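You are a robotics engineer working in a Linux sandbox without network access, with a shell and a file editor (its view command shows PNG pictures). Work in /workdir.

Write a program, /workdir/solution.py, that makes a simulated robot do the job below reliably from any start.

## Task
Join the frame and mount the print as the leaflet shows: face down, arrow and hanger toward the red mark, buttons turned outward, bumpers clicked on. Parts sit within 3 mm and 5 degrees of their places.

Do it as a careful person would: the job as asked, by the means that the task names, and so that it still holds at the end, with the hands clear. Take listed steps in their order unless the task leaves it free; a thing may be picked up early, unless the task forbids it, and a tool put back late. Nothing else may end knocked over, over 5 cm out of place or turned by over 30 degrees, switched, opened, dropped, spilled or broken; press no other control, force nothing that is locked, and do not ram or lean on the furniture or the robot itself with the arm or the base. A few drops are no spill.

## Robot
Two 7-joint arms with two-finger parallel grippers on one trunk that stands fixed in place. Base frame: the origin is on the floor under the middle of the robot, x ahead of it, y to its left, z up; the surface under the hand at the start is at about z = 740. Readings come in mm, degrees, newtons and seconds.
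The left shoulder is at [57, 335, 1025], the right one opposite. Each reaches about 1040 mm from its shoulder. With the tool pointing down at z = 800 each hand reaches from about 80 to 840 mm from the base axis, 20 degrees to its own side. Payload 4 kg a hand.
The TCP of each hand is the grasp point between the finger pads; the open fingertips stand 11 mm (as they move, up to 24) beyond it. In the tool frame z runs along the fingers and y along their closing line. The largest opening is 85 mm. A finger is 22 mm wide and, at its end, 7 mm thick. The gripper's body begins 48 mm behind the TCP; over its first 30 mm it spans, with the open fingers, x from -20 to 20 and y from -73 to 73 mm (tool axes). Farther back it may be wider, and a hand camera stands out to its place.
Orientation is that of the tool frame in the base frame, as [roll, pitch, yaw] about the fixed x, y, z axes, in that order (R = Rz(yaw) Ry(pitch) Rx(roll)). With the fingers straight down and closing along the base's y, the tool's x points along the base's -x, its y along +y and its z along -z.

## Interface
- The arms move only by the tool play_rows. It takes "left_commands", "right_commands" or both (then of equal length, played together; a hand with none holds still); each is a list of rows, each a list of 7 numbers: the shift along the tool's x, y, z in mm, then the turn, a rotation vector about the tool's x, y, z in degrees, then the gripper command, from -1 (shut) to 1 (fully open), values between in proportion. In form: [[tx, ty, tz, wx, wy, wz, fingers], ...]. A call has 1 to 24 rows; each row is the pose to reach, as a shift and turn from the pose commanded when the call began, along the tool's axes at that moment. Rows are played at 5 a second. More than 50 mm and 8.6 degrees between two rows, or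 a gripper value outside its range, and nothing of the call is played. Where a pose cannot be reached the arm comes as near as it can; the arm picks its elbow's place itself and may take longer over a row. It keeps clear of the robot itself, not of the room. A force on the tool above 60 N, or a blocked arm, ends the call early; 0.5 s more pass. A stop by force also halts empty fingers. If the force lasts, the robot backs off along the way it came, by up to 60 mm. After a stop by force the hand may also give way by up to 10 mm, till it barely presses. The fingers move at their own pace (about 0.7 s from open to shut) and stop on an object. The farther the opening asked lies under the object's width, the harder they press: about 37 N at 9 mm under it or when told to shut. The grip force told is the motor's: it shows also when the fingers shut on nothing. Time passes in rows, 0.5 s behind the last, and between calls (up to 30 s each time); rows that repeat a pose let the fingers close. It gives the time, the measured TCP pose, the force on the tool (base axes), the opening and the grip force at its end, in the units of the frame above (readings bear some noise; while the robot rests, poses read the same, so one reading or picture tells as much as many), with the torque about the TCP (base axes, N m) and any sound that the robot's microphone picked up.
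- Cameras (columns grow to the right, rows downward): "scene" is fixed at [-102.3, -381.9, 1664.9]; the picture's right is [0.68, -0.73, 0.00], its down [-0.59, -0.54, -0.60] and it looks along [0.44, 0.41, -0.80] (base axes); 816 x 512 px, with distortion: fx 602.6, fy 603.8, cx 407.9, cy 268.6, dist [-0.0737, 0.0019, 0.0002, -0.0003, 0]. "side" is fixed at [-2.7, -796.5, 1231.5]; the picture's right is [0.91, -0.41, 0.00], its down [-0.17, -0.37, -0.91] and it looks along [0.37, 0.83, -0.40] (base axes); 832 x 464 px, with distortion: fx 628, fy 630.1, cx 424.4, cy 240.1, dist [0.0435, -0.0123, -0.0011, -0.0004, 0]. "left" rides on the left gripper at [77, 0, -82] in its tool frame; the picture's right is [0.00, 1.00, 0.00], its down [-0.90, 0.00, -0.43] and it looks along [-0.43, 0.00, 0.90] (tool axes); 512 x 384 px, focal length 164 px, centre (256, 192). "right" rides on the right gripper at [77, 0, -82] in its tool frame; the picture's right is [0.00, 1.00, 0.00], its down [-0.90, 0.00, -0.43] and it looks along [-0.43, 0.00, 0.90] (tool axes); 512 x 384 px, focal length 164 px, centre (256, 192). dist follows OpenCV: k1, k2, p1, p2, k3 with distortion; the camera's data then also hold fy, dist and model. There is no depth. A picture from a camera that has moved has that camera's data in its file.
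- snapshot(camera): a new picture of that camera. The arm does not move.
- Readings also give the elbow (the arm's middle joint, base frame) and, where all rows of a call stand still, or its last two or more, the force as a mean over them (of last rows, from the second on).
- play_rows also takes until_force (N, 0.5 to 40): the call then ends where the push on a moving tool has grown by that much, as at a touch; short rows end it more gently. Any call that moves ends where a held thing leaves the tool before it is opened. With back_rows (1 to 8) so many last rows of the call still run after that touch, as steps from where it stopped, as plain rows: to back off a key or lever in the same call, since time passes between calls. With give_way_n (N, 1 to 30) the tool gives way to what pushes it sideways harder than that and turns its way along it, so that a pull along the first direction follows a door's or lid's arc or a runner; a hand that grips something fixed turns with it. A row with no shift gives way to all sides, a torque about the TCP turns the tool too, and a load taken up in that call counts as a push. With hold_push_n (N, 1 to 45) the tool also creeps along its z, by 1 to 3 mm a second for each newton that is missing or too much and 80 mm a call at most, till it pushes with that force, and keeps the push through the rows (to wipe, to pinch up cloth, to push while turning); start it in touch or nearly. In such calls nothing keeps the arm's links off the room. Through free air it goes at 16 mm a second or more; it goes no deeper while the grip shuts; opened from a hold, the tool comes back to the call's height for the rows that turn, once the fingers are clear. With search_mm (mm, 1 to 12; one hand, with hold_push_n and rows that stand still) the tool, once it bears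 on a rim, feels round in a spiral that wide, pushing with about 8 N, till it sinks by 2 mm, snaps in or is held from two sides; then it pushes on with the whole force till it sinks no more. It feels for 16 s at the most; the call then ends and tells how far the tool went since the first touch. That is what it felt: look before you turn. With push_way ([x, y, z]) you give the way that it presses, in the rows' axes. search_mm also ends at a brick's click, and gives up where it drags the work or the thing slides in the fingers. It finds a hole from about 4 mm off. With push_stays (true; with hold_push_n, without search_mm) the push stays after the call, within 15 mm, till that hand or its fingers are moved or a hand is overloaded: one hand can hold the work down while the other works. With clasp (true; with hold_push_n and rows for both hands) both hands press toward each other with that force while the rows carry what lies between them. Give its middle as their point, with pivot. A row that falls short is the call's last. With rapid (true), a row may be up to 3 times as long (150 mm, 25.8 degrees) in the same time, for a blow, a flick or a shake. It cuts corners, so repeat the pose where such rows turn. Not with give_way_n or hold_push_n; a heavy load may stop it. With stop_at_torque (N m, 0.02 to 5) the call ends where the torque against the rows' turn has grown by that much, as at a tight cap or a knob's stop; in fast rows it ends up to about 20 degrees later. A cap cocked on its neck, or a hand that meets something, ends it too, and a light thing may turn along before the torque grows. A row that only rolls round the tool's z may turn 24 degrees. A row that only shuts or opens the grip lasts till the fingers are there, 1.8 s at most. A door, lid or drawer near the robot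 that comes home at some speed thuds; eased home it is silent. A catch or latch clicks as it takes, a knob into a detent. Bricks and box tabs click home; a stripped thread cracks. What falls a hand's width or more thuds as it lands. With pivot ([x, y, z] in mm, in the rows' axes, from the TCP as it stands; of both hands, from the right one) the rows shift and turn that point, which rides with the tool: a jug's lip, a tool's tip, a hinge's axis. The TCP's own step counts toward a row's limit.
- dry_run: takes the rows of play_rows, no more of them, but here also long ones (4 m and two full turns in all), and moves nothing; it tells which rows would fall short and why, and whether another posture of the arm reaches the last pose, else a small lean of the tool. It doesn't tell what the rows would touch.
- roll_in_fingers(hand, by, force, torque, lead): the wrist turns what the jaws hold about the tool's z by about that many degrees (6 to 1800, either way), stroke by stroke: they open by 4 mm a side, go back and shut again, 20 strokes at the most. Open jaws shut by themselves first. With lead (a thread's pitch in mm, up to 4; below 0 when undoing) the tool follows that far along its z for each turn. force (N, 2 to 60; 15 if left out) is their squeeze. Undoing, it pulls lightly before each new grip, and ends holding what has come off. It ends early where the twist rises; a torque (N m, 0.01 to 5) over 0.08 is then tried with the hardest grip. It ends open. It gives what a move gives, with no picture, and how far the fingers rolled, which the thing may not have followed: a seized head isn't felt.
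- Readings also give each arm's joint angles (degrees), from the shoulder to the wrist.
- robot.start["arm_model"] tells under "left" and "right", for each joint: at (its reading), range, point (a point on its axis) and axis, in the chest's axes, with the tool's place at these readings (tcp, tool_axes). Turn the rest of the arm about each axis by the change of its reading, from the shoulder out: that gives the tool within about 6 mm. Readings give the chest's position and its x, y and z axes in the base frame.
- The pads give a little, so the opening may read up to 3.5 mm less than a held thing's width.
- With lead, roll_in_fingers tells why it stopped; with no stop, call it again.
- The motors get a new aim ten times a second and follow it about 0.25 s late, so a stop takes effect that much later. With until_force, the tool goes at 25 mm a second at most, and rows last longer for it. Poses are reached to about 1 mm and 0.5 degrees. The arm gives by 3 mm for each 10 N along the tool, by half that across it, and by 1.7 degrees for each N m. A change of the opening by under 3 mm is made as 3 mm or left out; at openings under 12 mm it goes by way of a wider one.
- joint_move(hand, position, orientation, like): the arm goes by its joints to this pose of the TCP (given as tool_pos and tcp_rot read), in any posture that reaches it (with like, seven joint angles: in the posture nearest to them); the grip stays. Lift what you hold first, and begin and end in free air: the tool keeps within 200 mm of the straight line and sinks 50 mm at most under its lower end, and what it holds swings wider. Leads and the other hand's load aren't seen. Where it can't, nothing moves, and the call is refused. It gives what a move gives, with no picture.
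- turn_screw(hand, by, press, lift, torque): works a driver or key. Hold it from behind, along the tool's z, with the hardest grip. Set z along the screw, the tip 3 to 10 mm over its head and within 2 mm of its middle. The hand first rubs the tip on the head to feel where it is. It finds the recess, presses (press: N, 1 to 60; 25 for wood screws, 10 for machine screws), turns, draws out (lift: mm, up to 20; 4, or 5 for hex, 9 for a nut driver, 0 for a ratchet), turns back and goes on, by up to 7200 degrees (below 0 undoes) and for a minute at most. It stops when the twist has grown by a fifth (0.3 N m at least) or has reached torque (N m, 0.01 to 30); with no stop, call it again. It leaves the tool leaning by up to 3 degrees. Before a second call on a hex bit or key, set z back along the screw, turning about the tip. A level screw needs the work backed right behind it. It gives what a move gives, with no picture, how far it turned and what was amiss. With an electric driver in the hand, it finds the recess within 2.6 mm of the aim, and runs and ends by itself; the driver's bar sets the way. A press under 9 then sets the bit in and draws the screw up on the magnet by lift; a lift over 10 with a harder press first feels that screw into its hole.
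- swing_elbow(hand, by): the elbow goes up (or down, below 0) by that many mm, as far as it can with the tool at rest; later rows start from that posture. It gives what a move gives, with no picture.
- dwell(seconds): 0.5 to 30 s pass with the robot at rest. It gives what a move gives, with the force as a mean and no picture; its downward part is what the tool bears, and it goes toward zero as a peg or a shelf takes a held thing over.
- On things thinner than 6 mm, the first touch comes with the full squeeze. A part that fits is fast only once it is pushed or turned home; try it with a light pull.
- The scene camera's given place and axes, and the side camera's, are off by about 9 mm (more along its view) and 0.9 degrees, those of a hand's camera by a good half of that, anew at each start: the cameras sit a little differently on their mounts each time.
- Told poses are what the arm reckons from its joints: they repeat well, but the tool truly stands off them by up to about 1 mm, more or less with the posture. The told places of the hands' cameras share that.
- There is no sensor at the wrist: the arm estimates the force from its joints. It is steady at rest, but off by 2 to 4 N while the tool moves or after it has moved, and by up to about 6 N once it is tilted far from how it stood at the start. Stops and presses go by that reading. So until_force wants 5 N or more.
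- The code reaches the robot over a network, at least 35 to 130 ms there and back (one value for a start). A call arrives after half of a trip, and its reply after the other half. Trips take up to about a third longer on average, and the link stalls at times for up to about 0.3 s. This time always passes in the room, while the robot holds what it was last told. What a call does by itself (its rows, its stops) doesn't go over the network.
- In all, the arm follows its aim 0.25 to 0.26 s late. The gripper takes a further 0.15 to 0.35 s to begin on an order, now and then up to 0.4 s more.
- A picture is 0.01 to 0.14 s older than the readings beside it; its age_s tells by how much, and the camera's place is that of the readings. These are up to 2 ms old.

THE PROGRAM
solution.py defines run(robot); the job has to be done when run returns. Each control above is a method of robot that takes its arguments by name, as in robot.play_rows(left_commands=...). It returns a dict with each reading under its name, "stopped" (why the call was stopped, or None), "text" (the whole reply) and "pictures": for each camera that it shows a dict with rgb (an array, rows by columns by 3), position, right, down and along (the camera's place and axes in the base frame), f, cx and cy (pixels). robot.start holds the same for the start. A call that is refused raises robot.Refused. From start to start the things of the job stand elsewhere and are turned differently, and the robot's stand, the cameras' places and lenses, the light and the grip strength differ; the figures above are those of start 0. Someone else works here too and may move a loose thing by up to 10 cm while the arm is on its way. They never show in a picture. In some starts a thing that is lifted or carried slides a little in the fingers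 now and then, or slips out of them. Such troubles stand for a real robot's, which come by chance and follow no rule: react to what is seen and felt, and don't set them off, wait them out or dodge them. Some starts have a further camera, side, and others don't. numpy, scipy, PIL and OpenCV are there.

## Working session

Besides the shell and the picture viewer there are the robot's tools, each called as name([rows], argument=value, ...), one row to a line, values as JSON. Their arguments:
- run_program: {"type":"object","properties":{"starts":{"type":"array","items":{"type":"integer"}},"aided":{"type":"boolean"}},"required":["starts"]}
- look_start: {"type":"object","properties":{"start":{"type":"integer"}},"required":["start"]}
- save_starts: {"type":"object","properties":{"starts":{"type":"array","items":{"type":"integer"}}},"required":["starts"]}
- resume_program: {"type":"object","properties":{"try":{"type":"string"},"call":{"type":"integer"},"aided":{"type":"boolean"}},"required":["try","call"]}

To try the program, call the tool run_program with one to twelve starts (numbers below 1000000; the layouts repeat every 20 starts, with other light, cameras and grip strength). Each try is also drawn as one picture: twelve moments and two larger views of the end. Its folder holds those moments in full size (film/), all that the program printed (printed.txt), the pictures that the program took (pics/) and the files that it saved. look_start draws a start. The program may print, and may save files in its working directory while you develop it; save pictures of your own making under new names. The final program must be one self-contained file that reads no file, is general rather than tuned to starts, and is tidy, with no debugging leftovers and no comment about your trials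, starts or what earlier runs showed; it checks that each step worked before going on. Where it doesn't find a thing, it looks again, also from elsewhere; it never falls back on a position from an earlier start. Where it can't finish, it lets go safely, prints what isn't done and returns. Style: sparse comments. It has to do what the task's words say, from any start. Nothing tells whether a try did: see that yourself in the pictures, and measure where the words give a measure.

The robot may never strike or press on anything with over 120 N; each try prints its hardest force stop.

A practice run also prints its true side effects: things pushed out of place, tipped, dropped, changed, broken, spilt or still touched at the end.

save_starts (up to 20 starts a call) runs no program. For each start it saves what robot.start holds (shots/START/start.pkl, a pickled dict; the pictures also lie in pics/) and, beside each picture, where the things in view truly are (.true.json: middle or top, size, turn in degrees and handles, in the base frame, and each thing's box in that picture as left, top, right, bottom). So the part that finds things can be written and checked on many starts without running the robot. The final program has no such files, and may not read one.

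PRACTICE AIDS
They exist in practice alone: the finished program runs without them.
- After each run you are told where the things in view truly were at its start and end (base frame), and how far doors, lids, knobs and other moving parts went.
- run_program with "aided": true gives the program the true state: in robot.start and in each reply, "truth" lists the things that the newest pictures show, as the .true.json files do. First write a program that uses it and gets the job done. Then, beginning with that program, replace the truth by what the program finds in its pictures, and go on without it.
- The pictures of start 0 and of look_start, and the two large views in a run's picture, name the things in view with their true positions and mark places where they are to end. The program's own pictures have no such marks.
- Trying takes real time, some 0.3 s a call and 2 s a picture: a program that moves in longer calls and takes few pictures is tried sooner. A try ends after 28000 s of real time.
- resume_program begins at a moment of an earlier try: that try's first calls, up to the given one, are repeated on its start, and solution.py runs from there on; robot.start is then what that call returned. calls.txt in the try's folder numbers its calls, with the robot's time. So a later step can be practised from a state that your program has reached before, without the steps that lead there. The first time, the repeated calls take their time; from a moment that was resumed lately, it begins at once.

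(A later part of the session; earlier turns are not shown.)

run_program(starts=[136,137,138,139,140,141,142,143,144,145,146,147], aided=false)

```text
start 136: the program ran to its end; ended at 1093 s after 749 calls; force stops 0; side effects: none; picture: runs/070_start136/film.png
truly, at the start (base frame, mm): long moulding middle [565.0, -250.0, 761.0], turned -90.0 degrees; long moulding middle [408.0, -286.0, 761.0], turned 93.0 degrees; short moulding middle [485.0, -319.0, 761.0], turned 104.0 degrees; short moulding middle [287.0, -254.0, 761.0], turned 119.0 degrees; butterfly key middle [310.0, 163.0, 758.0], turned -91.0 degrees; butterfly key middle [310.0, 200.0, 758.0], turned 90.0 degrees; butterfly key middle [328.0, -25.0, 758.0], turned 65.0 degrees; butterfly key middle [302.0, -80.0, 758.0], turned -90.0 degrees; acrylic sheet middle [302.0, 345.0, 817.0], turned -90.0 degrees; large window mount middle [388.0, 345.0, 817.0], turned -90.0 degrees; river print middle [473.0, 345.0, 817.0], turned 90.0 degrees; buttoned back middle [557.0, 345.0, 817.0], turned -90.0 degrees; wall bumper middle [312.0, 73.0, 757.0], turned -109.0 degrees; wall bumper middle [302.0, 25.0, 757.0], turned -90.0 degrees; upper right frame button middle [554.0, 303.0, 871.0], turned to -0.0 degrees (shut 90.0, open 0.0); right frame button middle [555.0, 266.0, 815.0], turned to -0.0 degrees (shut 90.0, open 0.0)
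truly, at the end (base frame, mm): long moulding middle [390.0, 51.0, 771.0], turned -90.0 degrees; long moulding middle [545.0, 51.0, 771.0], turned 90.0 degrees; short moulding middle [468.0, 152.0, 771.0], turned -180.0 degrees; short moulding middle [468.0, -51.0, 775.0], turned 0.0 degrees; butterfly key middle [310.0, 163.0, 758.0], turned -91.0 degrees; butterfly key middle [310.0, 200.0, 758.0], turned 90.0 degrees; butterfly key middle [328.0, -25.0, 758.0], turned 65.0 degrees; butterfly key middle [302.0, -80.0, 758.0], turned -90.0 degrees; acrylic sheet middle [302.0, 345.0, 817.0], turned -90.0 degrees; large window mount middle [389.0, 345.0, 817.0], turned -90.0 degrees; river print middle [473.0, 345.0, 817.0], turned 90.0 degrees; buttoned back middle [557.0, 345.0, 817.0], turned -90.0 degrees; wall bumper middle [312.0, 73.0, 757.0], turned -109.0 degrees; wall bumper middle [302.0, 25.0, 757.0], turned -90.0 degrees; upper left frame button middle [552.0, 384.0, 871.0], turned to -0.0 degrees (shut 90.0, open 0.0); upper right frame button middle [553.0, 304.0, 871.0], turned to -0.0 degrees (shut 90.0, open 0.0)
truly, parts that move: upper right frame button turns from 90 (shut) to 0 (open) degrees: -0 at the start, -0 to -0 on the way, -0 at the end; right frame button turns from 90 (shut) to 0 (open) degrees: -0 at the start, -0 to -0 on the way, 0 at the end; upper left frame button turns from 90 (shut) to 0 (open) degrees: -0 at the start, -0 to -0 on the way, -0 at the end
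Stopped, as a moulding did not go into the jig. Not done: laying the mouldings, pressing in the keys, laying in the acrylic, laying in the mount, laying in the print, laying in the back, turning the buttons, clicking on the bumpers.

start 137: the program ran to its end; ended at 1146 s after 798 calls; force stops 0; side effects: none; picture: runs/070_start137/film.png
truly, at the start (base frame, mm): long moulding middle [583.0, -296.0, 761.0], turned 97.0 degrees; long moulding middle [405.0, -250.0, 761.0], turned -90.0 degrees; short moulding middle [485.0, -250.0, 761.0], turned -90.0 degrees; short moulding middle [287.0, -275.0, 761.0], turned 126.0 degrees; butterfly key middle [302.0, 180.0, 758.0], turned -90.0 degrees; butterfly key middle [302.0, 130.0, 758.0], turned -90.0 degrees; butterfly key middle [330.0, 168.0, 758.0], turned 102.0 degrees; butterfly key middle [327.0, -109.0, 758.0], turned 85.0 degrees; acrylic sheet middle [302.0, 345.0, 817.0], turned -90.0 degrees; large window mount middle [388.0, 345.0, 817.0], turned -90.0 degrees; river print middle [473.0, 345.0, 817.0], turned 90.0 degrees; buttoned back middle [557.0, 345.0, 817.0], turned -90.0 degrees; wall bumper middle [406.0, -105.0, 757.0], turned -77.0 degrees; wall bumper middle [337.0, -66.0, 757.0], turned 57.0 degrees; upper right frame button middle [554.0, 303.0, 871.0], turned to -0.0 degrees (shut 90.0, open 0.0); right frame button middle [555.0, 266.0, 815.0], turned to 0.0 degrees (shut 90.0, open 0.0)
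truly, at the end (base frame, mm): long moulding middle [545.0, 50.0, 771.0], turned 90.0 degrees; long moulding middle [391.0, 50.0, 771.0], turned -90.0 degrees; short moulding middle [468.0, 152.0, 771.0], turned -180.0 degrees; short moulding middle [468.0, -52.0, 771.0], turned 0.0 degrees; butterfly key middle [387.0, 156.0, 775.0], turned -135.0 degrees; butterfly key middle [549.0, 156.0, 775.0], turned -45.0 degrees; butterfly key middle [387.0, -56.0, 775.0], turned 134.0 degrees; butterfly key middle [549.0, -56.0, 775.0], turned 45.0 degrees; acrylic sheet middle [468.0, 51.0, 768.0], turned -90.0 degrees; large window mount middle [468.0, 51.0, 770.0], turned -90.0 degrees; river print middle [468.0, 51.0, 771.0], turned -90.0 degrees; buttoned back middle [468.0, 50.0, 776.0], turned -89.0 degrees; wall bumper middle [431.0, -18.0, 780.0], turned -93.0 degrees; wall bumper middle [430.0, 117.0, 780.0], turned 66.0 degrees; left frame button middle [467.0, 131.0, 779.0], turned to 90.0 degrees (shut 90.0, open 0.0); baby t-shirt middle [735.0, 421.0, 775.0], its own corners (two of the hem, then the upper outer ends) [[767.0, 443.0, 745.0], [785.0, 374.0, 745.0], [774.0, 359.0, 745.0], [671.0, 469.0, 745.0]], the middle of its top edge [732.0, 377.0, 782.0], 22% lying open
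truly, parts that move: upper right frame button turns from 90 (shut) to 0 (open) degrees: -0 at the start, -0 to 90 on the way, 90 at the end; right frame button turns from 90 (shut) to 0 (open) degrees: 0 at the start, 0 to 90 on the way, 90 at the end; upper left frame button turns from 90 (shut) to 0 (open) degrees: -0 at the start, -0 to 90 on the way, 90 at the end; lower right frame button turns from 90 (shut) to 0 (open) degrees: 0 at the start, 0 to 90 on the way, 90 at the end; lower left frame button turns from 90 (shut) to 0 (open) degrees: 0 at the start, 0 to 90 on the way, 90 at the end; left frame button turns from 90 (shut) to 0 (open) degrees: 0 at the start, 0 to 90 on the way, 90 at the end

start 138: the program ran to its end; ended at 1165 s after 815 calls; force stops 0; side effects: none; picture: runs/070_start138/film.png
truly, at the start (base frame, mm): long moulding middle [565.0, -300.0, 761.0], turned -90.0 degrees; long moulding middle [405.0, -300.0, 761.0], turned -90.0 degrees; short moulding middle [477.0, -263.0, 761.0], turned 79.0 degrees; short moulding middle [325.0, -300.0, 761.0], turned -90.0 degrees; butterfly key middle [302.0, 130.0, 758.0], turned -90.0 degrees; butterfly key middle [316.0, -93.0, 758.0], turned 71.0 degrees; butterfly key middle [353.0, -160.0, 758.0], turned 82.0 degrees; butterfly key middle [333.0, 62.0, 758.0], turned 41.0 degrees; acrylic sheet middle [302.0, 295.0, 817.0], turned -90.0 degrees; large window mount middle [388.0, 295.0, 817.0], turned -90.0 degrees; river print middle [473.0, 295.0, 817.0], turned 90.0 degrees; buttoned back middle [557.0, 295.0, 817.0], turned -90.0 degrees; wall bumper middle [535.0, 154.0, 757.0], turned 175.0 degrees; wall bumper middle [302.0, -25.0, 757.0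], turned -90.0 degrees; upper right frame button middle [554.0, 253.0, 871.0], turned to -0.0 degrees (shut 90.0, open 0.0); right frame button middle [555.0, 216.0, 815.0], turned to 0.0 degrees (shut 90.0, open 0.0)
truly, at the end (base frame, mm): long moulding middle [545.0, 0.0, 771.0], turned 90.0 degrees; long moulding middle [391.0, 1.0, 771.0], turned -90.0 degrees; short moulding middle [468.0, 103.0, 771.0], turned 180.0 degrees; short moulding middle [468.0, -101.0, 771.0], turned 0.0 degrees; butterfly key middle [549.0, -106.0, 775.0], turned 44.0 degrees; butterfly key middle [549.0, 107.0, 775.0], turned 135.0 degrees; butterfly key middle [387.0, -105.0, 775.0], turned 136.0 degrees; butterfly key middle [387.0, 107.0, 775.0], turned 43.0 degrees; acrylic sheet middle [468.0, 2.0, 768.0], turned -90.0 degrees; large window mount middle [468.0, 2.0, 770.0], turned -90.0 degrees; river print middle [467.0, 2.0, 771.0], turned -90.0 degrees; buttoned back middle [468.0, 2.0, 776.0], turned -90.0 degrees; wall bumper middle [430.0, 69.0, 780.0], turned 162.0 degrees; wall bumper middle [430.0, -67.0, 780.0], turned -132.0 degrees; baby t-shirt middle [735.0, 371.0, 775.0], its own corners (two of the hem, then the upper outer ends) [[767.0, 393.0, 745.0], [785.0, 324.0, 745.0], [774.0, 309.0, 745.0], [671.0, 419.0, 745.0]], the middle of its top edge [732.0, 327.0, 782.0], 22% lying open
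truly, parts that move: upper right frame button turns from 90 (shut) to 0 (open) degrees: -0 at the start, -0 to 90 on the way, 90 at the end; right frame button turns from 90 (shut) to 0 (open) degrees: 0 at the start, 0 to 90 on the way, 90 at the end; upper left frame button turns from 90 (shut) to 0 (open) degrees: -0 at the start, -0 to 90 on the way, 90 at the end; left frame button turns from 90 (shut) to 0 (open) degrees: 0 at the start, 0 to 90 on the way, 90 at the end; lower right frame button turns from 90 (shut) to 0 (open) degrees: 0 at the start, 0 to 90 on the way, 90 at the end; lower left frame button turns from 90 (shut) to 0 (open) degrees: 0 at the start, 0 to 90 on the way, 90 at the end

start 139: the program ran to its end; ended at 1240 s after 898 calls; force stops 0; side effects: none; picture: runs/070_start139/film.png
truly, at the start (base frame, mm): long moulding middle [565.0, -250.0, 761.0], turned -90.0 degrees; long moulding middle [384.0, -308.0, 761.0], turned -85.0 degrees; short moulding middle [497.0, -275.0, 761.0], turned 79.0 degrees; short moulding middle [325.0, -250.0, 761.0], turned -90.0 degrees; butterfly key middle [332.0, 171.0, 758.0], turned 86.0 degrees; butterfly key middle [307.0, 179.0, 758.0], turned -93.0 degrees; butterfly key middle [333.0, 97.0, 758.0], turned 107.0 degrees; butterfly key middle [328.0, -39.0, 758.0], turned -81.0 degrees; acrylic sheet middle [302.0, 345.0, 817.0], turned -90.0 degrees; large window mount middle [388.0, 345.0, 817.0], turned -90.0 degrees; river print middle [473.0, 345.0, 817.0], turned 90.0 degrees; buttoned back middle [558.0, 345.0, 817.0], turned -90.0 degrees; wall bumper middle [302.0, 75.0, 757.0], turned -90.0 degrees; wall bumper middle [575.0, 207.0, 757.0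], turned -29.0 degrees; upper right frame button middle [554.0, 303.0, 871.0], turned to -0.0 degrees (shut 90.0, open 0.0); upper left frame button middle [554.0, 383.0, 871.0], turned to -0.0 degrees (shut 90.0, open 0.0)
truly, at the end (base frame, mm): long moulding middle [391.0, 50.0, 771.0], turned -90.0 degrees; long moulding middle [545.0, 49.0, 771.0], turned 90.0 degrees; short moulding middle [468.0, 152.0, 771.0], turned -180.0 degrees; short moulding middle [468.0, -53.0, 771.0], turned 0.0 degrees; butterfly key middle [387.0, -56.0, 775.0], turned -45.0 degrees; butterfly key middle [387.0, 156.0, 775.0], turned -135.0 degrees; butterfly key middle [549.0, -57.0, 775.0], turned 44.0 degrees; butterfly key middle [550.0, 155.0, 775.0], turned -45.0 degrees; acrylic sheet middle [468.0, 51.0, 768.0], turned -90.0 degrees; large window mount middle [468.0, 51.0, 770.0], turned -90.0 degrees; river print middle [468.0, 51.0, 771.0], turned -90.0 degrees; buttoned back middle [468.0, 50.0, 776.0], turned -90.0 degrees; wall bumper middle [430.0, -18.0, 780.0], turned -135.0 degrees; wall bumper middle [430.0, 118.0, 780.0], turned -105.0 degrees; left frame button middle [467.0, 131.0, 779.0], turned to 90.0 degrees (shut 90.0, open 0.0); baby t-shirt middle [735.0, 420.0, 775.0], its own corners (two of the hem, then the upper outer ends) [[767.0, 443.0, 745.0], [785.0, 373.0, 745.0], [774.0, 359.0, 745.0], [671.0, 469.0, 745.0]], the middle of its top edge [732.0, 377.0, 782.0], 22% lying open
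truly, parts that move: upper right frame button turns from 90 (shut) to 0 (open) degrees: -0 at the start, -0 to 90 on the way, 90 at the end; upper left frame button turns from 90 (shut) to 0 (open) degrees: -0 at the start, -0 to 90 on the way, 90 at the end; right frame button turns from 90 (shut) to 0 (open) degrees: 0 at the start, 0 to 90 on the way, 90 at the end; lower right frame button turns from 90 (shut) to 0 (open) degrees: 0 at the start, 0 to 90 on the way, 90 at the end; lower left frame button turns from 90 (shut) to 0 (open) degrees: 0 at the start, 0 to 90 on the way, 90 at the end; left frame button turns from 90 (shut) to 0 (open) degrees: 0 at the start, 0 to 90 on the way, 90 at the end

start 140: the program ran to its end; ended at 1257 s after 854 calls; force stops 0; side effects: none; picture: runs/070_start140/film.png
truly, at the start (base frame, mm): long moulding middle [515.0, -250.0, 761.0], turned -90.0 degrees; long moulding middle [355.0, -250.0, 761.0], turned -90.0 degrees; short moulding middle [435.0, -250.0, 761.0], turned -90.0 degrees; short moulding middle [285.0, -215.0, 761.0], turned 96.0 degrees; butterfly key middle [283.0, 99.0, 758.0], turned -40.0 degrees; butterfly key middle [429.0, 209.0, 758.0], turned -117.0 degrees; butterfly key middle [257.0, 43.0, 758.0], turned 26.0 degrees; butterfly key middle [252.0, -80.0, 758.0], turned -90.0 degrees; acrylic sheet middle [252.0, 345.0, 817.0], turned -90.0 degrees; large window mount middle [338.0, 345.0, 817.0], turned -90.0 degrees; river print middle [423.0, 345.0, 817.0], turned 90.0 degrees; buttoned back middle [507.0, 345.0, 817.0], turned -90.0 degrees; wall bumper middle [252.0, 75.0, 757.0], turned -90.0 degrees; wall bumper middle [282.0, 4.0, 757.0],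 turned -77.0 degrees; upper right frame button middle [504.0, 303.0, 871.0], turned to -0.0 degrees (shut 90.0, open 0.0); upper left frame button middle [504.0, 383.0, 871.0], turned to -0.0 degrees (shut 90.0, open 0.0)
truly, at the end (base frame, mm): long moulding middle [495.0, 50.0, 771.0], turned 90.0 degrees; long moulding middle [341.0, 50.0, 771.0], turned -90.0 degrees; short moulding middle [418.0, 152.0, 771.0], turned -180.0 degrees; short moulding middle [418.0, -52.0, 771.0], turned 0.0 degrees; butterfly key middle [337.0, 156.0, 775.0], turned 44.0 degrees; butterfly key middle [499.0, -56.0, 775.0], turned -136.0 degrees; butterfly key middle [337.0, -56.0, 775.0], turned -45.0 degrees; butterfly key middle [499.0, 156.0, 775.0], turned -45.0 degrees; acrylic sheet middle [418.0, 51.0, 768.0], turned -90.0 degrees; large window mount middle [417.0, 51.0, 770.0], turned -90.0 degrees; river print middle [417.0, 50.0, 771.0], turned -90.0 degrees; buttoned back middle [419.0, 50.0, 776.0], turned -90.0 degrees; wall bumper middle [381.0, -18.0, 780.0], turned -135.0 degrees; wall bumper middle [381.0, 118.0, 780.0], turned -107.0 degrees; baby t-shirt middle [685.0, 421.0, 775.0], its own corners (two of the hem, then the upper outer ends) [[717.0, 443.0, 745.0], [735.0, 374.0, 745.0], [724.0, 359.0, 745.0], [621.0, 469.0, 745.0]], the middle of its top edge [682.0, 377.0, 782.0], 22% lying open; card tray middle [685.0, 420.0, 767.0], turned 90.0 degrees
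truly, parts that move: upper right frame button turns from 90 (shut) to 0 (open) degrees: -0 at the start, -0 to 90 on the way, 90 at the end; upper left frame button turns from 90 (shut) to 0 (open) degrees: -0 at the start, -0 to 90 on the way, 90 at the end; right frame button turns from 90 (shut) to 0 (open) degrees: 0 at the start, 0 to 90 on the way, 90 at the end; lower right frame button turns from 90 (shut) to 0 (open) degrees: 0 at the start, 0 to 90 on the way, 90 at the end; lower left frame button turns from 90 (shut) to 0 (open) degrees: 0 at the start, 0 to 90 on the way, 90 at the end; left frame button turns from 90 (shut) to 0 (open) degrees: 0 at the start, 0 to 90 on the way, 90 at the end

start 141: the program ran to its end; ended at 1224 s after 848 calls; force stops 0; side effects: none; picture: runs/070_start141/film.png
truly, at the start (base frame, mm): long moulding middle [597.0, -293.0, 761.0], turned -65.0 degrees; long moulding middle [394.0, -272.0, 761.0], turned 92.0 degrees; short moulding middle [485.0, -250.0, 761.0], turned -90.0 degrees; short moulding middle [314.0, -296.0, 761.0], turned -107.0 degrees; butterfly key middle [314.0, 74.0, 758.0], turned 99.0 degrees; butterfly key middle [337.0, 119.0, 758.0], turned 178.0 degrees; butterfly key middle [354.0, -105.0, 758.0], turned 15.0 degrees; butterfly key middle [302.0, -46.0, 758.0], turned 15.0 degrees; acrylic sheet middle [302.0, 345.0, 817.0], turned -90.0 degrees; large window mount middle [388.0, 345.0, 817.0], turned -90.0 degrees; river print middle [473.0, 345.0, 817.0], turned 90.0 degrees; buttoned back middle [557.0, 345.0, 817.0], turned -90.0 degrees; wall bumper middle [333.0, 18.0, 757.0], turned 72.0 degrees; wall bumper middle [431.0, -107.0, 757.0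], turned 49.0 degrees; upper right frame button middle [554.0, 303.0, 871.0], turned to -0.0 degrees (shut 90.0, open 0.0); right frame button middle [555.0, 266.0, 815.0], turned to 0.0 degrees (shut 90.0, open 0.0)
truly, at the end (base frame, mm): long moulding middle [391.0, 50.0, 771.0], turned -90.0 degrees; long moulding middle [545.0, 50.0, 771.0], turned 90.0 degrees; short moulding middle [468.0, 152.0, 771.0], turned -180.0 degrees; short moulding middle [468.0, -52.0, 771.0], turned 0.0 degrees; butterfly key middle [387.0, 156.0, 775.0], turned 45.0 degrees; butterfly key middle [549.0, -57.0, 775.0], turned -136.0 degrees; butterfly key middle [387.0, -56.0, 775.0], turned -42.0 degrees; butterfly key middle [550.0, 156.0, 775.0], turned -46.0 degrees; acrylic sheet middle [468.0, 51.0, 768.0], turned -90.0 degrees; large window mount middle [467.0, 51.0, 770.0], turned -90.0 degrees; river print middle [467.0, 51.0, 771.0], turned -90.0 degrees; buttoned back middle [468.0, 51.0, 776.0], turned -90.0 degrees; wall bumper middle [431.0, -18.0, 780.0], turned 42.0 degrees; wall bumper middle [429.0, 118.0, 780.0], turned 67.0 degrees; left frame button middle [467.0, 131.0, 779.0], turned to 90.0 degrees (shut 90.0, open 0.0); baby t-shirt middle [735.0, 421.0, 775.0], its own corners (two of the hem, then the upper outer ends) [[767.0, 443.0, 745.0], [785.0, 374.0, 745.0], [774.0, 359.0, 745.0], [671.0, 469.0, 745.0]], the middle of its top edge [732.0, 377.0, 782.0], 22% lying open
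truly, parts that move: upper right frame button turns from 90 (shut) to 0 (open) degrees: -0 at the start, -0 to 90 on the way, 90 at the end; right frame button turns from 90 (shut) to 0 (open) degrees: 0 at the start, 0 to 90 on the way, 90 at the end; upper left frame button turns from 90 (shut) to 0 (open) degrees: -0 at the start, -0 to 90 on the way, 90 at the end; lower right frame button turns from 90 (shut) to 0 (open) degrees: 0 at the start, 0 to 90 on the way, 90 at the end; lower left frame button turns from 90 (shut) to 0 (open) degrees: 0 at the start, 0 to 90 on the way, 90 at the end; left frame button turns from 90 (shut) to 0 (open) degrees: 0 at the start, 0 to 90 on the way, 90 at the end

start 142: the program ran to its end; ended at 1239 s after 904 calls; force stops 0; side effects: none; picture: runs/070_start142/film.png
truly, at the start (base frame, mm): long moulding middle [511.0, -306.0, 761.0], turned 105.0 degrees; long moulding middle [355.0, -250.0, 761.0], turned -90.0 degrees; short moulding middle [435.0, -250.0, 761.0], turned -90.0 degrees; short moulding middle [266.0, -183.0, 761.0], turned -92.0 degrees; butterfly key middle [252.0, 180.0, 758.0], turned -90.0 degrees; butterfly key middle [280.0, 16.0, 758.0], turned -66.0 degrees; butterfly key middle [284.0, 108.0, 758.0], turned 30.0 degrees; butterfly key middle [286.0, -33.0, 758.0], turned -19.0 degrees; acrylic sheet middle [252.0, 345.0, 817.0], turned -90.0 degrees; large window mount middle [338.0, 345.0, 817.0], turned -90.0 degrees; river print middle [423.0, 345.0, 817.0], turned 90.0 degrees; buttoned back middle [508.0, 345.0, 817.0], turned -90.0 degrees; wall bumper middle [252.0, 75.0, 757.0], turned -90.0 degrees; wall bumper middle [252.0, 25.0, 757.0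], turned -90.0 degrees; upper right frame button middle [504.0, 303.0, 871.0], turned to -0.0 degrees (shut 90.0, open 0.0); right frame button middle [505.0, 266.0, 815.0], turned to -0.0 degrees (shut 90.0, open 0.0)
truly, at the end (base frame, mm): long moulding middle [495.0, 50.0, 771.0], turned 90.0 degrees; long moulding middle [341.0, 50.0, 771.0], turned -90.0 degrees; short moulding middle [418.0, 152.0, 771.0], turned 180.0 degrees; short moulding middle [418.0, -52.0, 771.0], turned 0.0 degrees; butterfly key middle [499.0, -57.0, 775.0], turned -135.0 degrees; butterfly key middle [500.0, 156.0, 775.0], turned -45.0 degrees; butterfly key middle [337.0, -56.0, 775.0], turned -45.0 degrees; butterfly key middle [337.0, 156.0, 775.0], turned 45.0 degrees; acrylic sheet middle [418.0, 51.0, 768.0], turned -90.0 degrees; large window mount middle [418.0, 51.0, 770.0], turned -90.0 degrees; river print middle [418.0, 51.0, 771.0], turned -90.0 degrees; buttoned back middle [419.0, 51.0, 776.0], turned -90.0 degrees; wall bumper middle [380.0, 118.0, 780.0], turned -132.0 degrees; wall bumper middle [381.0, -18.0, 780.0], turned -144.0 degrees; baby t-shirt middle [685.0, 420.0, 775.0], its own corners (two of the hem, then the upper outer ends) [[717.0, 443.0, 745.0], [735.0, 373.0, 745.0], [724.0, 359.0, 745.0], [621.0, 469.0, 745.0]], the middle of its top edge [682.0, 377.0, 782.0], 22% lying open; card tray middle [685.0, 420.0, 767.0], turned 90.0 degrees
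truly, parts that move: upper right frame button turns from 90 (shut) to 0 (open) degrees: -0 at the start, -0 to 90 on the way, 90 at the end; right frame button turns from 90 (shut) to 0 (open) degrees: -0 at the start, -0 to 90 on the way, 90 at the end; upper left frame button turns from 90 (shut) to 0 (open) degrees: -0 at the start, -0 to 90 on the way, 90 at the end; lower right frame button turns from 90 (shut) to 0 (open) degrees: 0 at the start, 0 to 90 on the way, 90 at the end; lower left frame button turns from 90 (shut) to 0 (open) degrees: 0 at the start, 0 to 90 on the way, 90 at the end; left frame button turns from 90 (shut) to 0 (open) degrees: 0 at the start, 0 to 90 on the way, 90 at the end

start 143: the program ran to its end; ended at 1170 s after 838 calls; force stops 0; side effects: none; picture: runs/070_start143/film.png
truly, at the start (base frame, mm): long moulding middle [527.0, -221.0, 761.0], turned 90.0 degrees; long moulding middle [355.0, -150.0, 761.0], turned -90.0 degrees; short moulding middle [435.0, -150.0, 761.0], turned -90.0 degrees; short moulding middle [275.0, -150.0, 761.0], turned -90.0 degrees; butterfly key middle [275.0, 230.0, 758.0], turned -87.0 degrees; butterfly key middle [280.0, 308.0, 758.0], turned -43.0 degrees; butterfly key middle [289.0, 93.0, 758.0], turned -70.0 degrees; butterfly key middle [283.0, 55.0, 758.0], turned -152.0 degrees; acrylic sheet middle [252.0, 445.0, 817.0], turned -90.0 degrees; large window mount middle [338.0, 445.0, 817.0], turned -90.0 degrees; river print middle [423.0, 445.0, 817.0], turned 90.0 degrees; buttoned back middle [507.0, 445.0, 817.0], turned -90.0 degrees; wall bumper middle [281.0, -5.0, 757.0], turned 167.0 degrees; wall bumper middle [275.0, 140.0, 757.0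], turned -17.0 degrees; upper right frame button middle [504.0, 403.0, 871.0], turned to -0.0 degrees (shut 90.0, open 0.0); right frame button middle [505.0, 366.0, 815.0], turned to 0.0 degrees (shut 90.0, open 0.0)
truly, at the end (base frame, mm): long moulding middle [494.0, 151.0, 771.0], turned 90.0 degrees; long moulding middle [340.0, 151.0, 771.0], turned -90.0 degrees; short moulding middle [417.0, 253.0, 771.0], turned -180.0 degrees; short moulding middle [418.0, 48.0, 771.0], turned 0.0 degrees; butterfly key middle [336.0, 256.0, 775.0], turned -136.0 degrees; butterfly key middle [336.0, 45.0, 775.0], turned -44.0 degrees; butterfly key middle [499.0, 45.0, 775.0], turned 46.0 degrees; butterfly key middle [498.0, 257.0, 775.0], turned 135.0 degrees; acrylic sheet middle [417.0, 151.0, 768.0], turned -90.0 degrees; large window mount middle [417.0, 151.0, 770.0], turned -90.0 degrees; river print middle [417.0, 151.0, 771.0], turned -90.0 degrees; buttoned back middle [417.0, 150.0, 776.0], turned -89.0 degrees; wall bumper middle [380.0, 81.0, 780.0], turned 118.0 degrees; wall bumper middle [378.0, 217.0, 780.0], turned -54.0 degrees; left frame button middle [416.0, 231.0, 779.0], turned to 90.0 degrees (shut 90.0, open 0.0); upper left frame button middle [472.0, 191.0, 779.0], turned to 90.0 degrees (shut 90.0, open 0.0)
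truly, parts that move: upper right frame button turns from 90 (shut) to 0 (open) degrees: -0 at the start, -0 to 90 on the way, 90 at the end; right frame button turns from 90 (shut) to 0 (open) degrees: 0 at the start, 0 to 90 on the way, 90 at the end; upper left frame button turns from 90 (shut) to 0 (open) degrees: -0 at the start, -0 to 90 on the way, 90 at the end; lower right frame button turns from 90 (shut) to 0 (open) degrees: 0 at the start, 0 to 90 on the way, 90 at the end; lower left frame button turns from 90 (shut) to 0 (open) degrees: 0 at the start, 0 to 90 on the way, 90 at the end; left frame button turns from 90 (shut) to 0 (open) degrees: 0 at the start, 0 to 90 on the way, 90 at the end

start 144: the program ran to its end; ended at 1245 s after 827 calls; force stops 0; side effects: none; picture: runs/070_start144/film.png
truly, at the start (base frame, mm): long moulding middle [515.0, -150.0, 761.0], turned -90.0 degrees; long moulding middle [354.0, -198.0, 761.0], turned -88.0 degrees; short moulding middle [435.0, -150.0, 761.0], turned -90.0 degrees; short moulding middle [281.0, -196.0, 761.0], turned 80.0 degrees; butterfly key middle [267.0, 301.0, 758.0], turned 160.0 degrees; butterfly key middle [286.0, 214.0, 758.0], turned 17.0 degrees; butterfly key middle [283.0, 163.0, 758.0], turned -141.0 degrees; butterfly key middle [284.0, 90.0, 758.0], turned 97.0 degrees; acrylic sheet middle [252.0, 445.0, 817.0], turned -90.0 degrees; large window mount middle [338.0, 445.0, 817.0], turned -90.0 degrees; river print middle [423.0, 445.0, 817.0], turned 90.0 degrees; buttoned back middle [508.0, 445.0, 817.0], turned -90.0 degrees; wall bumper middle [306.0, 310.0, 757.0], turned 31.0 degrees; wall bumper middle [252.0, 125.0, 757.0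], turned -90.0 degrees; upper right frame button middle [504.0, 403.0, 871.0], turned to -0.0 degrees (shut 90.0, open 0.0); upper left frame button middle [504.0, 483.0, 871.0], turned to -0.0 degrees (shut 90.0, open 0.0)
truly, at the end (base frame, mm): long moulding middle [341.0, 151.0, 771.0], turned -90.0 degrees; long moulding middle [495.0, 151.0, 771.0], turned 90.0 degrees; short moulding middle [418.0, 253.0, 771.0], turned -180.0 degrees; short moulding middle [418.0, 48.0, 771.0], turned 0.0 degrees; butterfly key middle [337.0, 45.0, 775.0], turned 135.0 degrees; butterfly key middle [499.0, 45.0, 775.0], turned 48.0 degrees; butterfly key middle [337.0, 256.0, 775.0], turned -135.0 degrees; butterfly key middle [499.0, 257.0, 775.0], turned 135.0 degrees; acrylic sheet middle [418.0, 152.0, 768.0], turned -90.0 degrees; large window mount middle [418.0, 151.0, 770.0], turned -90.0 degrees; river print middle [418.0, 151.0, 771.0], turned -90.0 degrees; buttoned back middle [418.0, 150.0, 776.0], turned -90.0 degrees; wall bumper middle [380.0, 217.0, 780.0], turned -58.0 degrees; wall bumper middle [381.0, 81.0, 780.0], turned -132.0 degrees; left frame button middle [418.0, 230.0, 779.0], turned to 90.0 degrees (shut 90.0, open 0.0); upper left frame button middle [474.0, 190.0, 779.0], turned to 90.0 degrees (shut 90.0, open 0.0)
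truly, parts that move: upper right frame button turns from 90 (shut) to 0 (open) degrees: -0 at the start, -0 to 90 on the way, 90 at the end; upper left frame button turns from 90 (shut) to 0 (open) degrees: -0 at the start, -0 to 90 on the way, 90 at the end; right frame button turns from 90 (shut) to 0 (open) degrees: 0 at the start, 0 to 90 on the way, 90 at the end; lower right frame button turns from 90 (shut) to 0 (open) degrees: 0 at the start, 0 to 90 on the way, 90 at the end; lower left frame button turns from 90 (shut) to 0 (open) degrees: 0 at the start, 0 to 90 on the way, 90 at the end; left frame button turns from 90 (shut) to 0 (open) degrees: 0 at the start, 0 to 90 on the way, 90 at the end

start 145: the program ran to its end; ended at 1152 s after 839 calls; force stops 0; side effects: none; picture: runs/070_start145/film.png
truly, at the start (base frame, mm): long moulding middle [596.0, -341.0, 761.0], turned -120.0 degrees; long moulding middle [432.0, -268.0, 761.0], turned 93.0 degrees; short moulding middle [485.0, -300.0, 761.0], turned -90.0 degrees; short moulding middle [304.0, -382.0, 761.0], turned -76.0 degrees; butterfly key middle [424.0, 157.0, 758.0], turned 65.0 degrees; butterfly key middle [560.0, 160.0, 758.0], turned 83.0 degrees; butterfly key middle [341.0, -156.0, 758.0], turned 177.0 degrees; butterfly key middle [312.0, -94.0, 758.0], turned 51.0 degrees; acrylic sheet middle [302.0, 295.0, 817.0], turned -90.0 degrees; large window mount middle [388.0, 295.0, 817.0], turned -90.0 degrees; river print middle [473.0, 295.0, 817.0], turned 90.0 degrees; buttoned back middle [557.0, 295.0, 817.0], turned -90.0 degrees; wall bumper middle [335.0, 4.0, 757.0], turned 79.0 degrees; wall bumper middle [302.0, -25.0, 757.0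], turned -90.0 degrees; upper right frame button middle [554.0, 253.0, 871.0], turned to -0.0 degrees (shut 90.0, open 0.0); right frame button middle [555.0, 216.0, 815.0], turned to 0.0 degrees (shut 90.0, open 0.0)
truly, at the end (base frame, mm): long moulding middle [390.0, 1.0, 771.0], turned -90.0 degrees; long moulding middle [545.0, 1.0, 771.0], turned 90.0 degrees; short moulding middle [468.0, 103.0, 771.0], turned -180.0 degrees; short moulding middle [468.0, -101.0, 771.0], turned 0.0 degrees; butterfly key middle [387.0, 107.0, 775.0], turned 45.0 degrees; butterfly key middle [549.0, -105.0, 775.0], turned -132.0 degrees; butterfly key middle [387.0, -105.0, 775.0], turned 135.0 degrees; butterfly key middle [549.0, 108.0, 775.0], turned 134.0 degrees; acrylic sheet middle [468.0, 2.0, 768.0], turned -90.0 degrees; large window mount middle [467.0, 2.0, 770.0], turned -90.0 degrees; river print middle [467.0, 2.0, 771.0], turned -90.0 degrees; buttoned back middle [469.0, 2.0, 776.0], turned -90.0 degrees; wall bumper middle [431.0, 70.0, 780.0], turned 52.0 degrees; wall bumper middle [431.0, -66.0, 780.0], turned -132.0 degrees; baby t-shirt middle [735.0, 371.0, 775.0], its own corners (two of the hem, then the upper outer ends) [[767.0, 393.0, 745.0], [785.0, 324.0, 745.0], [774.0, 309.0, 745.0], [671.0, 419.0, 745.0]], the middle of its top edge [732.0, 327.0, 782.0], 22% lying open
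truly, parts that move: upper right frame button turns from 90 (shut) to 0 (open) degrees: -0 at the start, -0 to 90 on the way, 90 at the end; right frame button turns from 90 (shut) to 0 (open) degrees: 0 at the start, 0 to 90 on the way, 90 at the end; upper left frame button turns from 90 (shut) to 0 (open) degrees: -0 at the start, -0 to 90 on the way, 90 at the end; left frame button turns from 90 (shut) to 0 (open) degrees: 0 at the start, 0 to 90 on the way, 90 at the end; lower right frame button turns from 90 (shut) to 0 (open) degrees: 0 at the start, 0 to 90 on the way, 90 at the end; lower left frame button turns from 90 (shut) to 0 (open) degrees: 0 at the start, 0 to 90 on the way, 90 at the end

start 146: the program ran to its end; ended at 1226 s after 857 calls; force stops 0; side effects: none; picture: runs/070_start146/film.png
truly, at the start (base frame, mm): long moulding middle [565.0, -350.0, 761.0], turned -90.0 degrees; long moulding middle [405.0, -350.0, 761.0], turned -90.0 degrees; short moulding middle [487.0, -448.0, 761.0], turned 89.0 degrees; short moulding middle [281.0, -281.0, 761.0], turned 102.0 degrees; butterfly key middle [310.0, 96.0, 758.0], turned -23.0 degrees; butterfly key middle [324.0, 26.0, 758.0], turned -63.0 degrees; butterfly key middle [333.0, -62.0, 758.0], turned 3.0 degrees; butterfly key middle [589.0, -207.0, 758.0], turned -127.0 degrees; acrylic sheet middle [302.0, 245.0, 817.0], turned -90.0 degrees; large window mount middle [388.0, 245.0, 817.0], turned -90.0 degrees; river print middle [473.0, 245.0, 817.0], turned 90.0 degrees; buttoned back middle [557.0, 245.0, 817.0], turned -90.0 degrees; wall bumper middle [339.0, -117.0, 757.0], turned 174.0 degrees; wall bumper middle [302.0, -8.0, 757.0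], turned 0.0 degrees; upper right frame button middle [554.0, 203.0, 871.0], turned to -0.0 degrees (shut 90.0, open 0.0); right frame button middle [555.0, 166.0, 815.0], turned to 0.0 degrees (shut 90.0, open 0.0)
truly, at the end (base frame, mm): long moulding middle [545.0, -50.0, 771.0], turned 90.0 degrees; long moulding middle [390.0, -49.0, 771.0], turned -90.0 degrees; short moulding middle [468.0, 53.0, 771.0], turned 180.0 degrees; short moulding middle [467.0, -151.0, 771.0], turned 0.0 degrees; butterfly key middle [386.0, -155.0, 775.0], turned -44.0 degrees; butterfly key middle [549.0, 57.0, 775.0], turned -46.0 degrees; butterfly key middle [548.0, -155.0, 775.0], turned 45.0 degrees; butterfly key middle [386.0, 57.0, 775.0], turned -135.0 degrees; acrylic sheet middle [467.0, -48.0, 768.0], turned -90.0 degrees; large window mount middle [467.0, -48.0, 770.0], turned -90.0 degrees; river print middle [466.0, -49.0, 771.0], turned -90.0 degrees; buttoned back middle [467.0, -49.0, 776.0], turned -89.0 degrees; wall bumper middle [429.0, 19.0, 780.0], turned 174.0 degrees; wall bumper middle [430.0, -117.0, 780.0], turned -45.0 degrees; right frame button middle [468.0, -130.0, 779.0], turned to 90.0 degrees (shut 90.0, open 0.0); baby t-shirt middle [735.0, 321.0, 775.0], its own corners (two of the hem, then the upper outer ends) [[767.0, 343.0, 745.0], [785.0, 274.0, 745.0], [774.0, 259.0, 745.0], [671.0, 369.0, 745.0]], the middle of its top edge [732.0, 277.0, 782.0], 22% lying open
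truly, parts that move: upper right frame button turns from 90 (shut) to 0 (open) degrees: -0 at the start, -0 to 90 on the way, 90 at the end; right frame button turns from 90 (shut) to 0 (open) degrees: 0 at the start, 0 to 90 on the way, 90 at the end; upper left frame button turns from 90 (shut) to 0 (open) degrees: -0 at the start, -0 to 90 on the way, 90 at the end; left frame button turns from 90 (shut) to 0 (open) degrees: 0 at the start, 0 to 90 on the way, 90 at the end; lower right frame button turns from 90 (shut) to 0 (open) degrees: 0 at the start, 0 to 90 on the way, 90 at the end; lower left frame button turns from 90 (shut) to 0 (open) degrees: 0 at the start, 0 to 90 on the way, 90 at the end

start 147: the program ran to its end; ended at 1173 s after 786 calls; force stops 0; side effects: none; picture: runs/070_start147/film.png
truly, at the start (base frame, mm): long moulding middle [577.0, -335.0, 761.0], turned 78.0 degrees; long moulding middle [405.0, -300.0, 761.0], turned -90.0 degrees; short moulding middle [485.0, -300.0, 761.0], turned -90.0 degrees; short moulding middle [295.0, -332.0, 761.0], turned -122.0 degrees; butterfly key middle [301.0, 0.0, 758.0], turned -33.0 degrees; butterfly key middle [328.0, -100.0, 758.0], turned 79.0 degrees; butterfly key middle [338.0, 26.0, 758.0], turned -93.0 degrees; butterfly key middle [302.0, -130.0, 758.0], turned -90.0 degrees; acrylic sheet middle [302.0, 295.0, 817.0], turned -90.0 degrees; large window mount middle [388.0, 295.0, 817.0], turned -90.0 degrees; river print middle [473.0, 295.0, 817.0], turned 90.0 degrees; buttoned back middle [557.0, 295.0, 817.0], turned -90.0 degrees; wall bumper middle [318.0, 90.0, 757.0], turned -122.0 degrees; wall bumper middle [333.0, -40.0, 757.0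], turned 20.0 degrees; upper right frame button middle [554.0, 253.0, 871.0], turned to -0.0 degrees (shut 90.0, open 0.0); right frame button middle [555.0, 216.0, 815.0], turned to 0.0 degrees (shut 90.0, open 0.0)
truly, at the end (base frame, mm): long moulding middle [545.0, 1.0, 771.0], turned 90.0 degrees; long moulding middle [390.0, 1.0, 771.0], turned -90.0 degrees; short moulding middle [468.0, 103.0, 771.0], turned -180.0 degrees; short moulding middle [468.0, -101.0, 771.0], turned 0.0 degrees; butterfly key middle [548.0, 107.0, 775.0], turned -45.0 degrees; butterfly key middle [386.0, 107.0, 775.0], turned 44.0 degrees; butterfly key middle [549.0, -105.0, 775.0], turned -133.0 degrees; butterfly key middle [386.0, -105.0, 775.0], turned -44.0 degrees; acrylic sheet middle [467.0, 2.0, 768.0], turned -90.0 degrees; large window mount middle [466.0, 2.0, 770.0], turned -90.0 degrees; river print middle [467.0, 2.0, 771.0], turned -90.0 degrees; buttoned back middle [468.0, 0.0, 776.0], turned -90.0 degrees; wall bumper middle [430.0, -68.0, 780.0], turned -164.0 degrees; wall bumper middle [429.0, 68.0, 780.0], turned -11.0 degrees; baby t-shirt middle [735.0, 371.0, 775.0], its own corners (two of the hem, then the upper outer ends) [[767.0, 393.0, 745.0], [785.0, 324.0, 745.0], [774.0, 309.0, 745.0], [671.0, 419.0, 745.0]], the middle of its top edge [732.0, 327.0, 782.0], 22% lying open
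truly, parts that move: upper right frame button turns from 90 (shut) to 0 (open) degrees: -0 at the start, -0 to 90 on the way, 90 at the end; right frame button turns from 90 (shut) to 0 (open) degrees: 0 at the start, 0 to 90 on the way, 90 at the end; upper left frame button turns from 90 (shut) to 0 (open) degrees: -0 at the start, -0 to 90 on the way, 90 at the end; left frame button turns from 90 (shut) to 0 (open) degrees: 0 at the start, 0 to 90 on the way, 90 at the end; lower right frame button turns from 90 (shut) to 0 (open) degrees: 0 at the start, 0 to 90 on the way, 90 at the end; lower left frame button turns from 90 (shut) to 0 (open) degrees: 0 at the start, 0 to 90 on the way, 90 at the end
```

View /workdir/runs/070_start136/film.png

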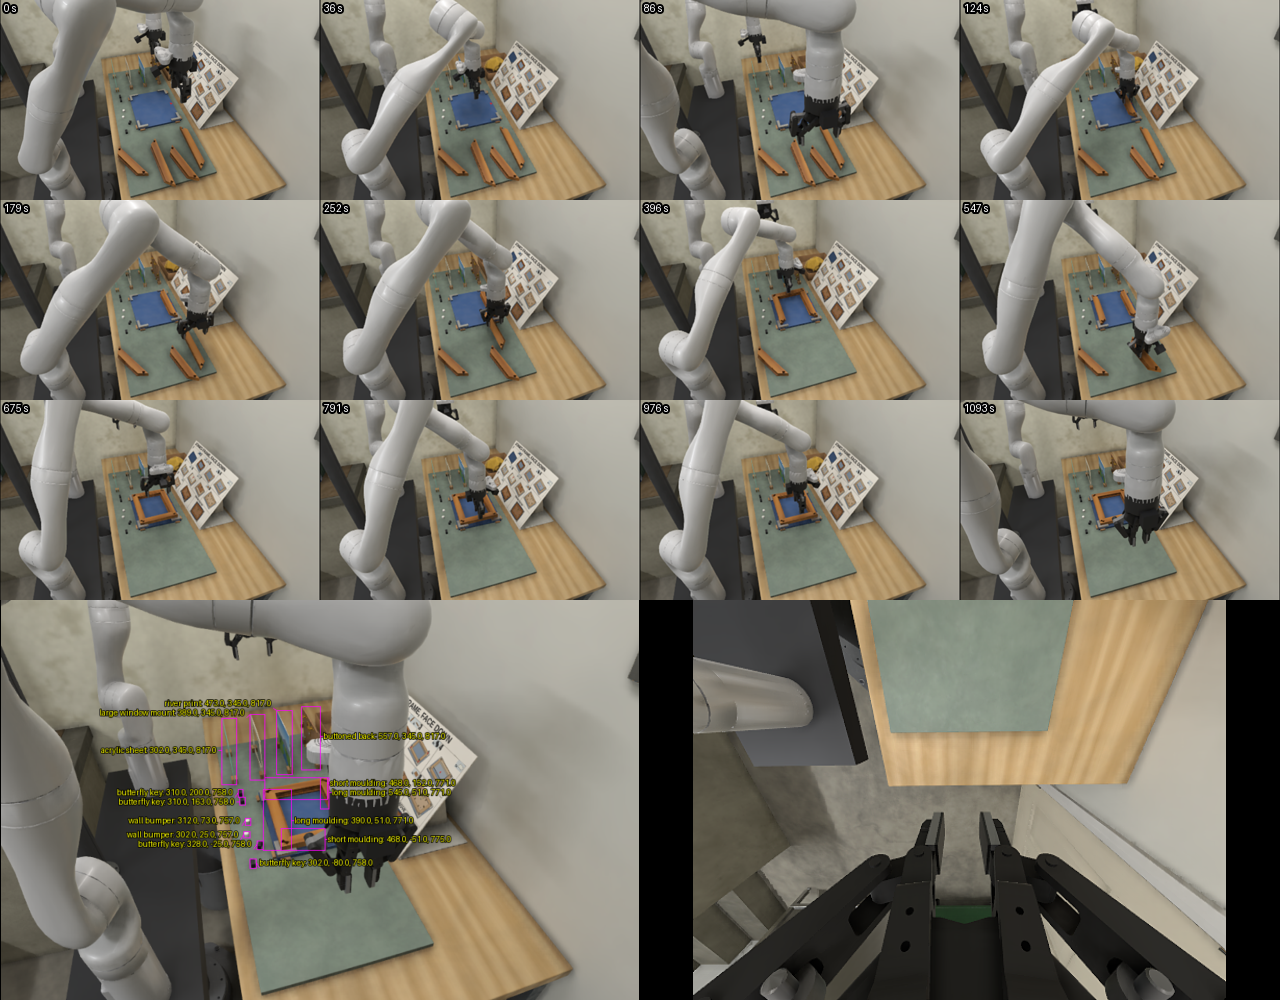

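```bash
cd /workdir && md5sum solution.py && ls runs/070_start136 runs/070_start136/film && ls runs/070_start136/pics | wc -l && cat runs/070_start136/printed.txt && head -5 runs/070_start136/calls.txt && ls dev src 2>/dev/null; cat dev/mk.sh; cat dev/final.py
```

```text
957930a629965a650fbecc3bdb9c2ef8  solution.py
runs/070_start136:
calls.txt
film
film.png
pics
printed.txt
solution.py

runs/070_start136/film:
00_0s.png
01_36s.png
02_86s.png
03_124s.png
04_179s.png
05_252s.png
06_396s.png
07_547s.png
08_675s.png
09_791s.png
10_976s.png
11_1093s.png
162
Stopped, as a moulding did not go into the jig. Not done: laying the mouldings, pressing in the keys, laying in the acrylic, laying in the mount, laying in the print, laying in the back, turning the buttons, clicking on the bumpers.
1 2.5 s joint_move
2 5.4 s joint_move
3 8.5 s play_rows
4 9.5 s dwell
5 9.6 s snapshot
dev:
a_.py
all1.py
b1.py
b2.py
base0.py
cov.py
e1.py
e2.py
e3.py
e70.py
e71.py
e72.py
e73.py
e74.py
e75.py
e_.py
ed.py
felt.py
final.py
final_v1.py
fk.py
hooks.py
k1.py
k2.py
k3.py
k4.py
k5.py
k6.py
m1.py
m2.py
m3.py
m4.py
md.py
mk.sh
none.py
o0.txt
o1.txt
o50.py
oac.py
ofall.py
off.py
ojig.py
old.py
p0.txt
p1.txt
pd.py
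q1.py
q10.py
q2.py
q3.py
q4.py
q5.py
q6.py
q7.py
q8.py
q9.py
r0.pkl
r1.pkl
rk.py
s1.py
s2.py
sol.py
st.py
sum.sh
summ.py
summ.txt
t1.py
t10.py
t11.py
t12.py
t13.py
t14.py
t2.py
t3.py
t4.py
t5.py
t6.py
t7.py
t8.py
t9.py
tb1.py
vis0.py
vw.py

src:
a_head.py
b_hand.py
c_view.py
d_shapes.py
d_sheet.py
d_small.py
d_space.py
e_job.py
f_keys.py
g_sheets.py
h_back.py
y_run.py
#!/bin/bash
# mk.sh [devmain [state]]  -> solution.py
cd /workdir; cat src/[a-y]_*.py > solution.py
cp solution.py dev/sol.py
if [ -n "$1" ]; then cat dev/hooks.py dev/$1 >> solution.py; echo "WHICH='$2'" >> solution.py; fi
import glob,re,ast
s='\n\n\n'.join(open(f).read().strip('\n') for f in sorted(glob.glob('/workdir/src/[a-y]_*.py')))+'\n'
s='\n'.join(l for l in s.split('\n') if not re.match(r'\s*(log\(|save\(job)',l))
s=re.sub(r'\n\n\n+(    def )',r'\n\n\1',s); s=re.sub(r'\n\n\n\n+','\n\n\n',s)
open('/workdir/solution.py','w').write(s)
t=ast.parse(s)
defs=[n.name for n in ast.walk(t) if isinstance(n,(ast.FunctionDef,ast.ClassDef))]+[x.id for n in t.body if isinstance(n,ast.Assign) for tg in n.targets for x in ast.walk(tg) if isinstance(x,ast.Name)]+[a.asname or a.name for n in t.body if isinstance(n,(ast.Import,ast.ImportFrom)) for a in n.names]
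print('unused',[d for d in defs if len(re.findall(r'\b'+d+r'\b',s))<2])
for f in ast.walk(t):
    if isinstance(f,ast.FunctionDef):
        st={n.id for n in ast.walk(f) if isinstance(n,ast.Name) and isinstance(n.ctx,ast.Store)}|{a.arg for a in f.args.args}
        ld={n.id for n in ast.walk(f) if isinstance(n,ast.Name) and isinstance(n.ctx,ast.Load)}
        if st-ld-{'_','self'}: print('unused local',f.name,st-ld-{'_','self'})
L=s.split('\n'); print(len(L),'lines; long:',[(i+1,len(l)) for i,l in enumerate(L) if len(l)>140])
print([l for l in L if re.search(r'\blog\(|open\(|pickle|truth|print\(',l) and 'np.log' not in l])
```

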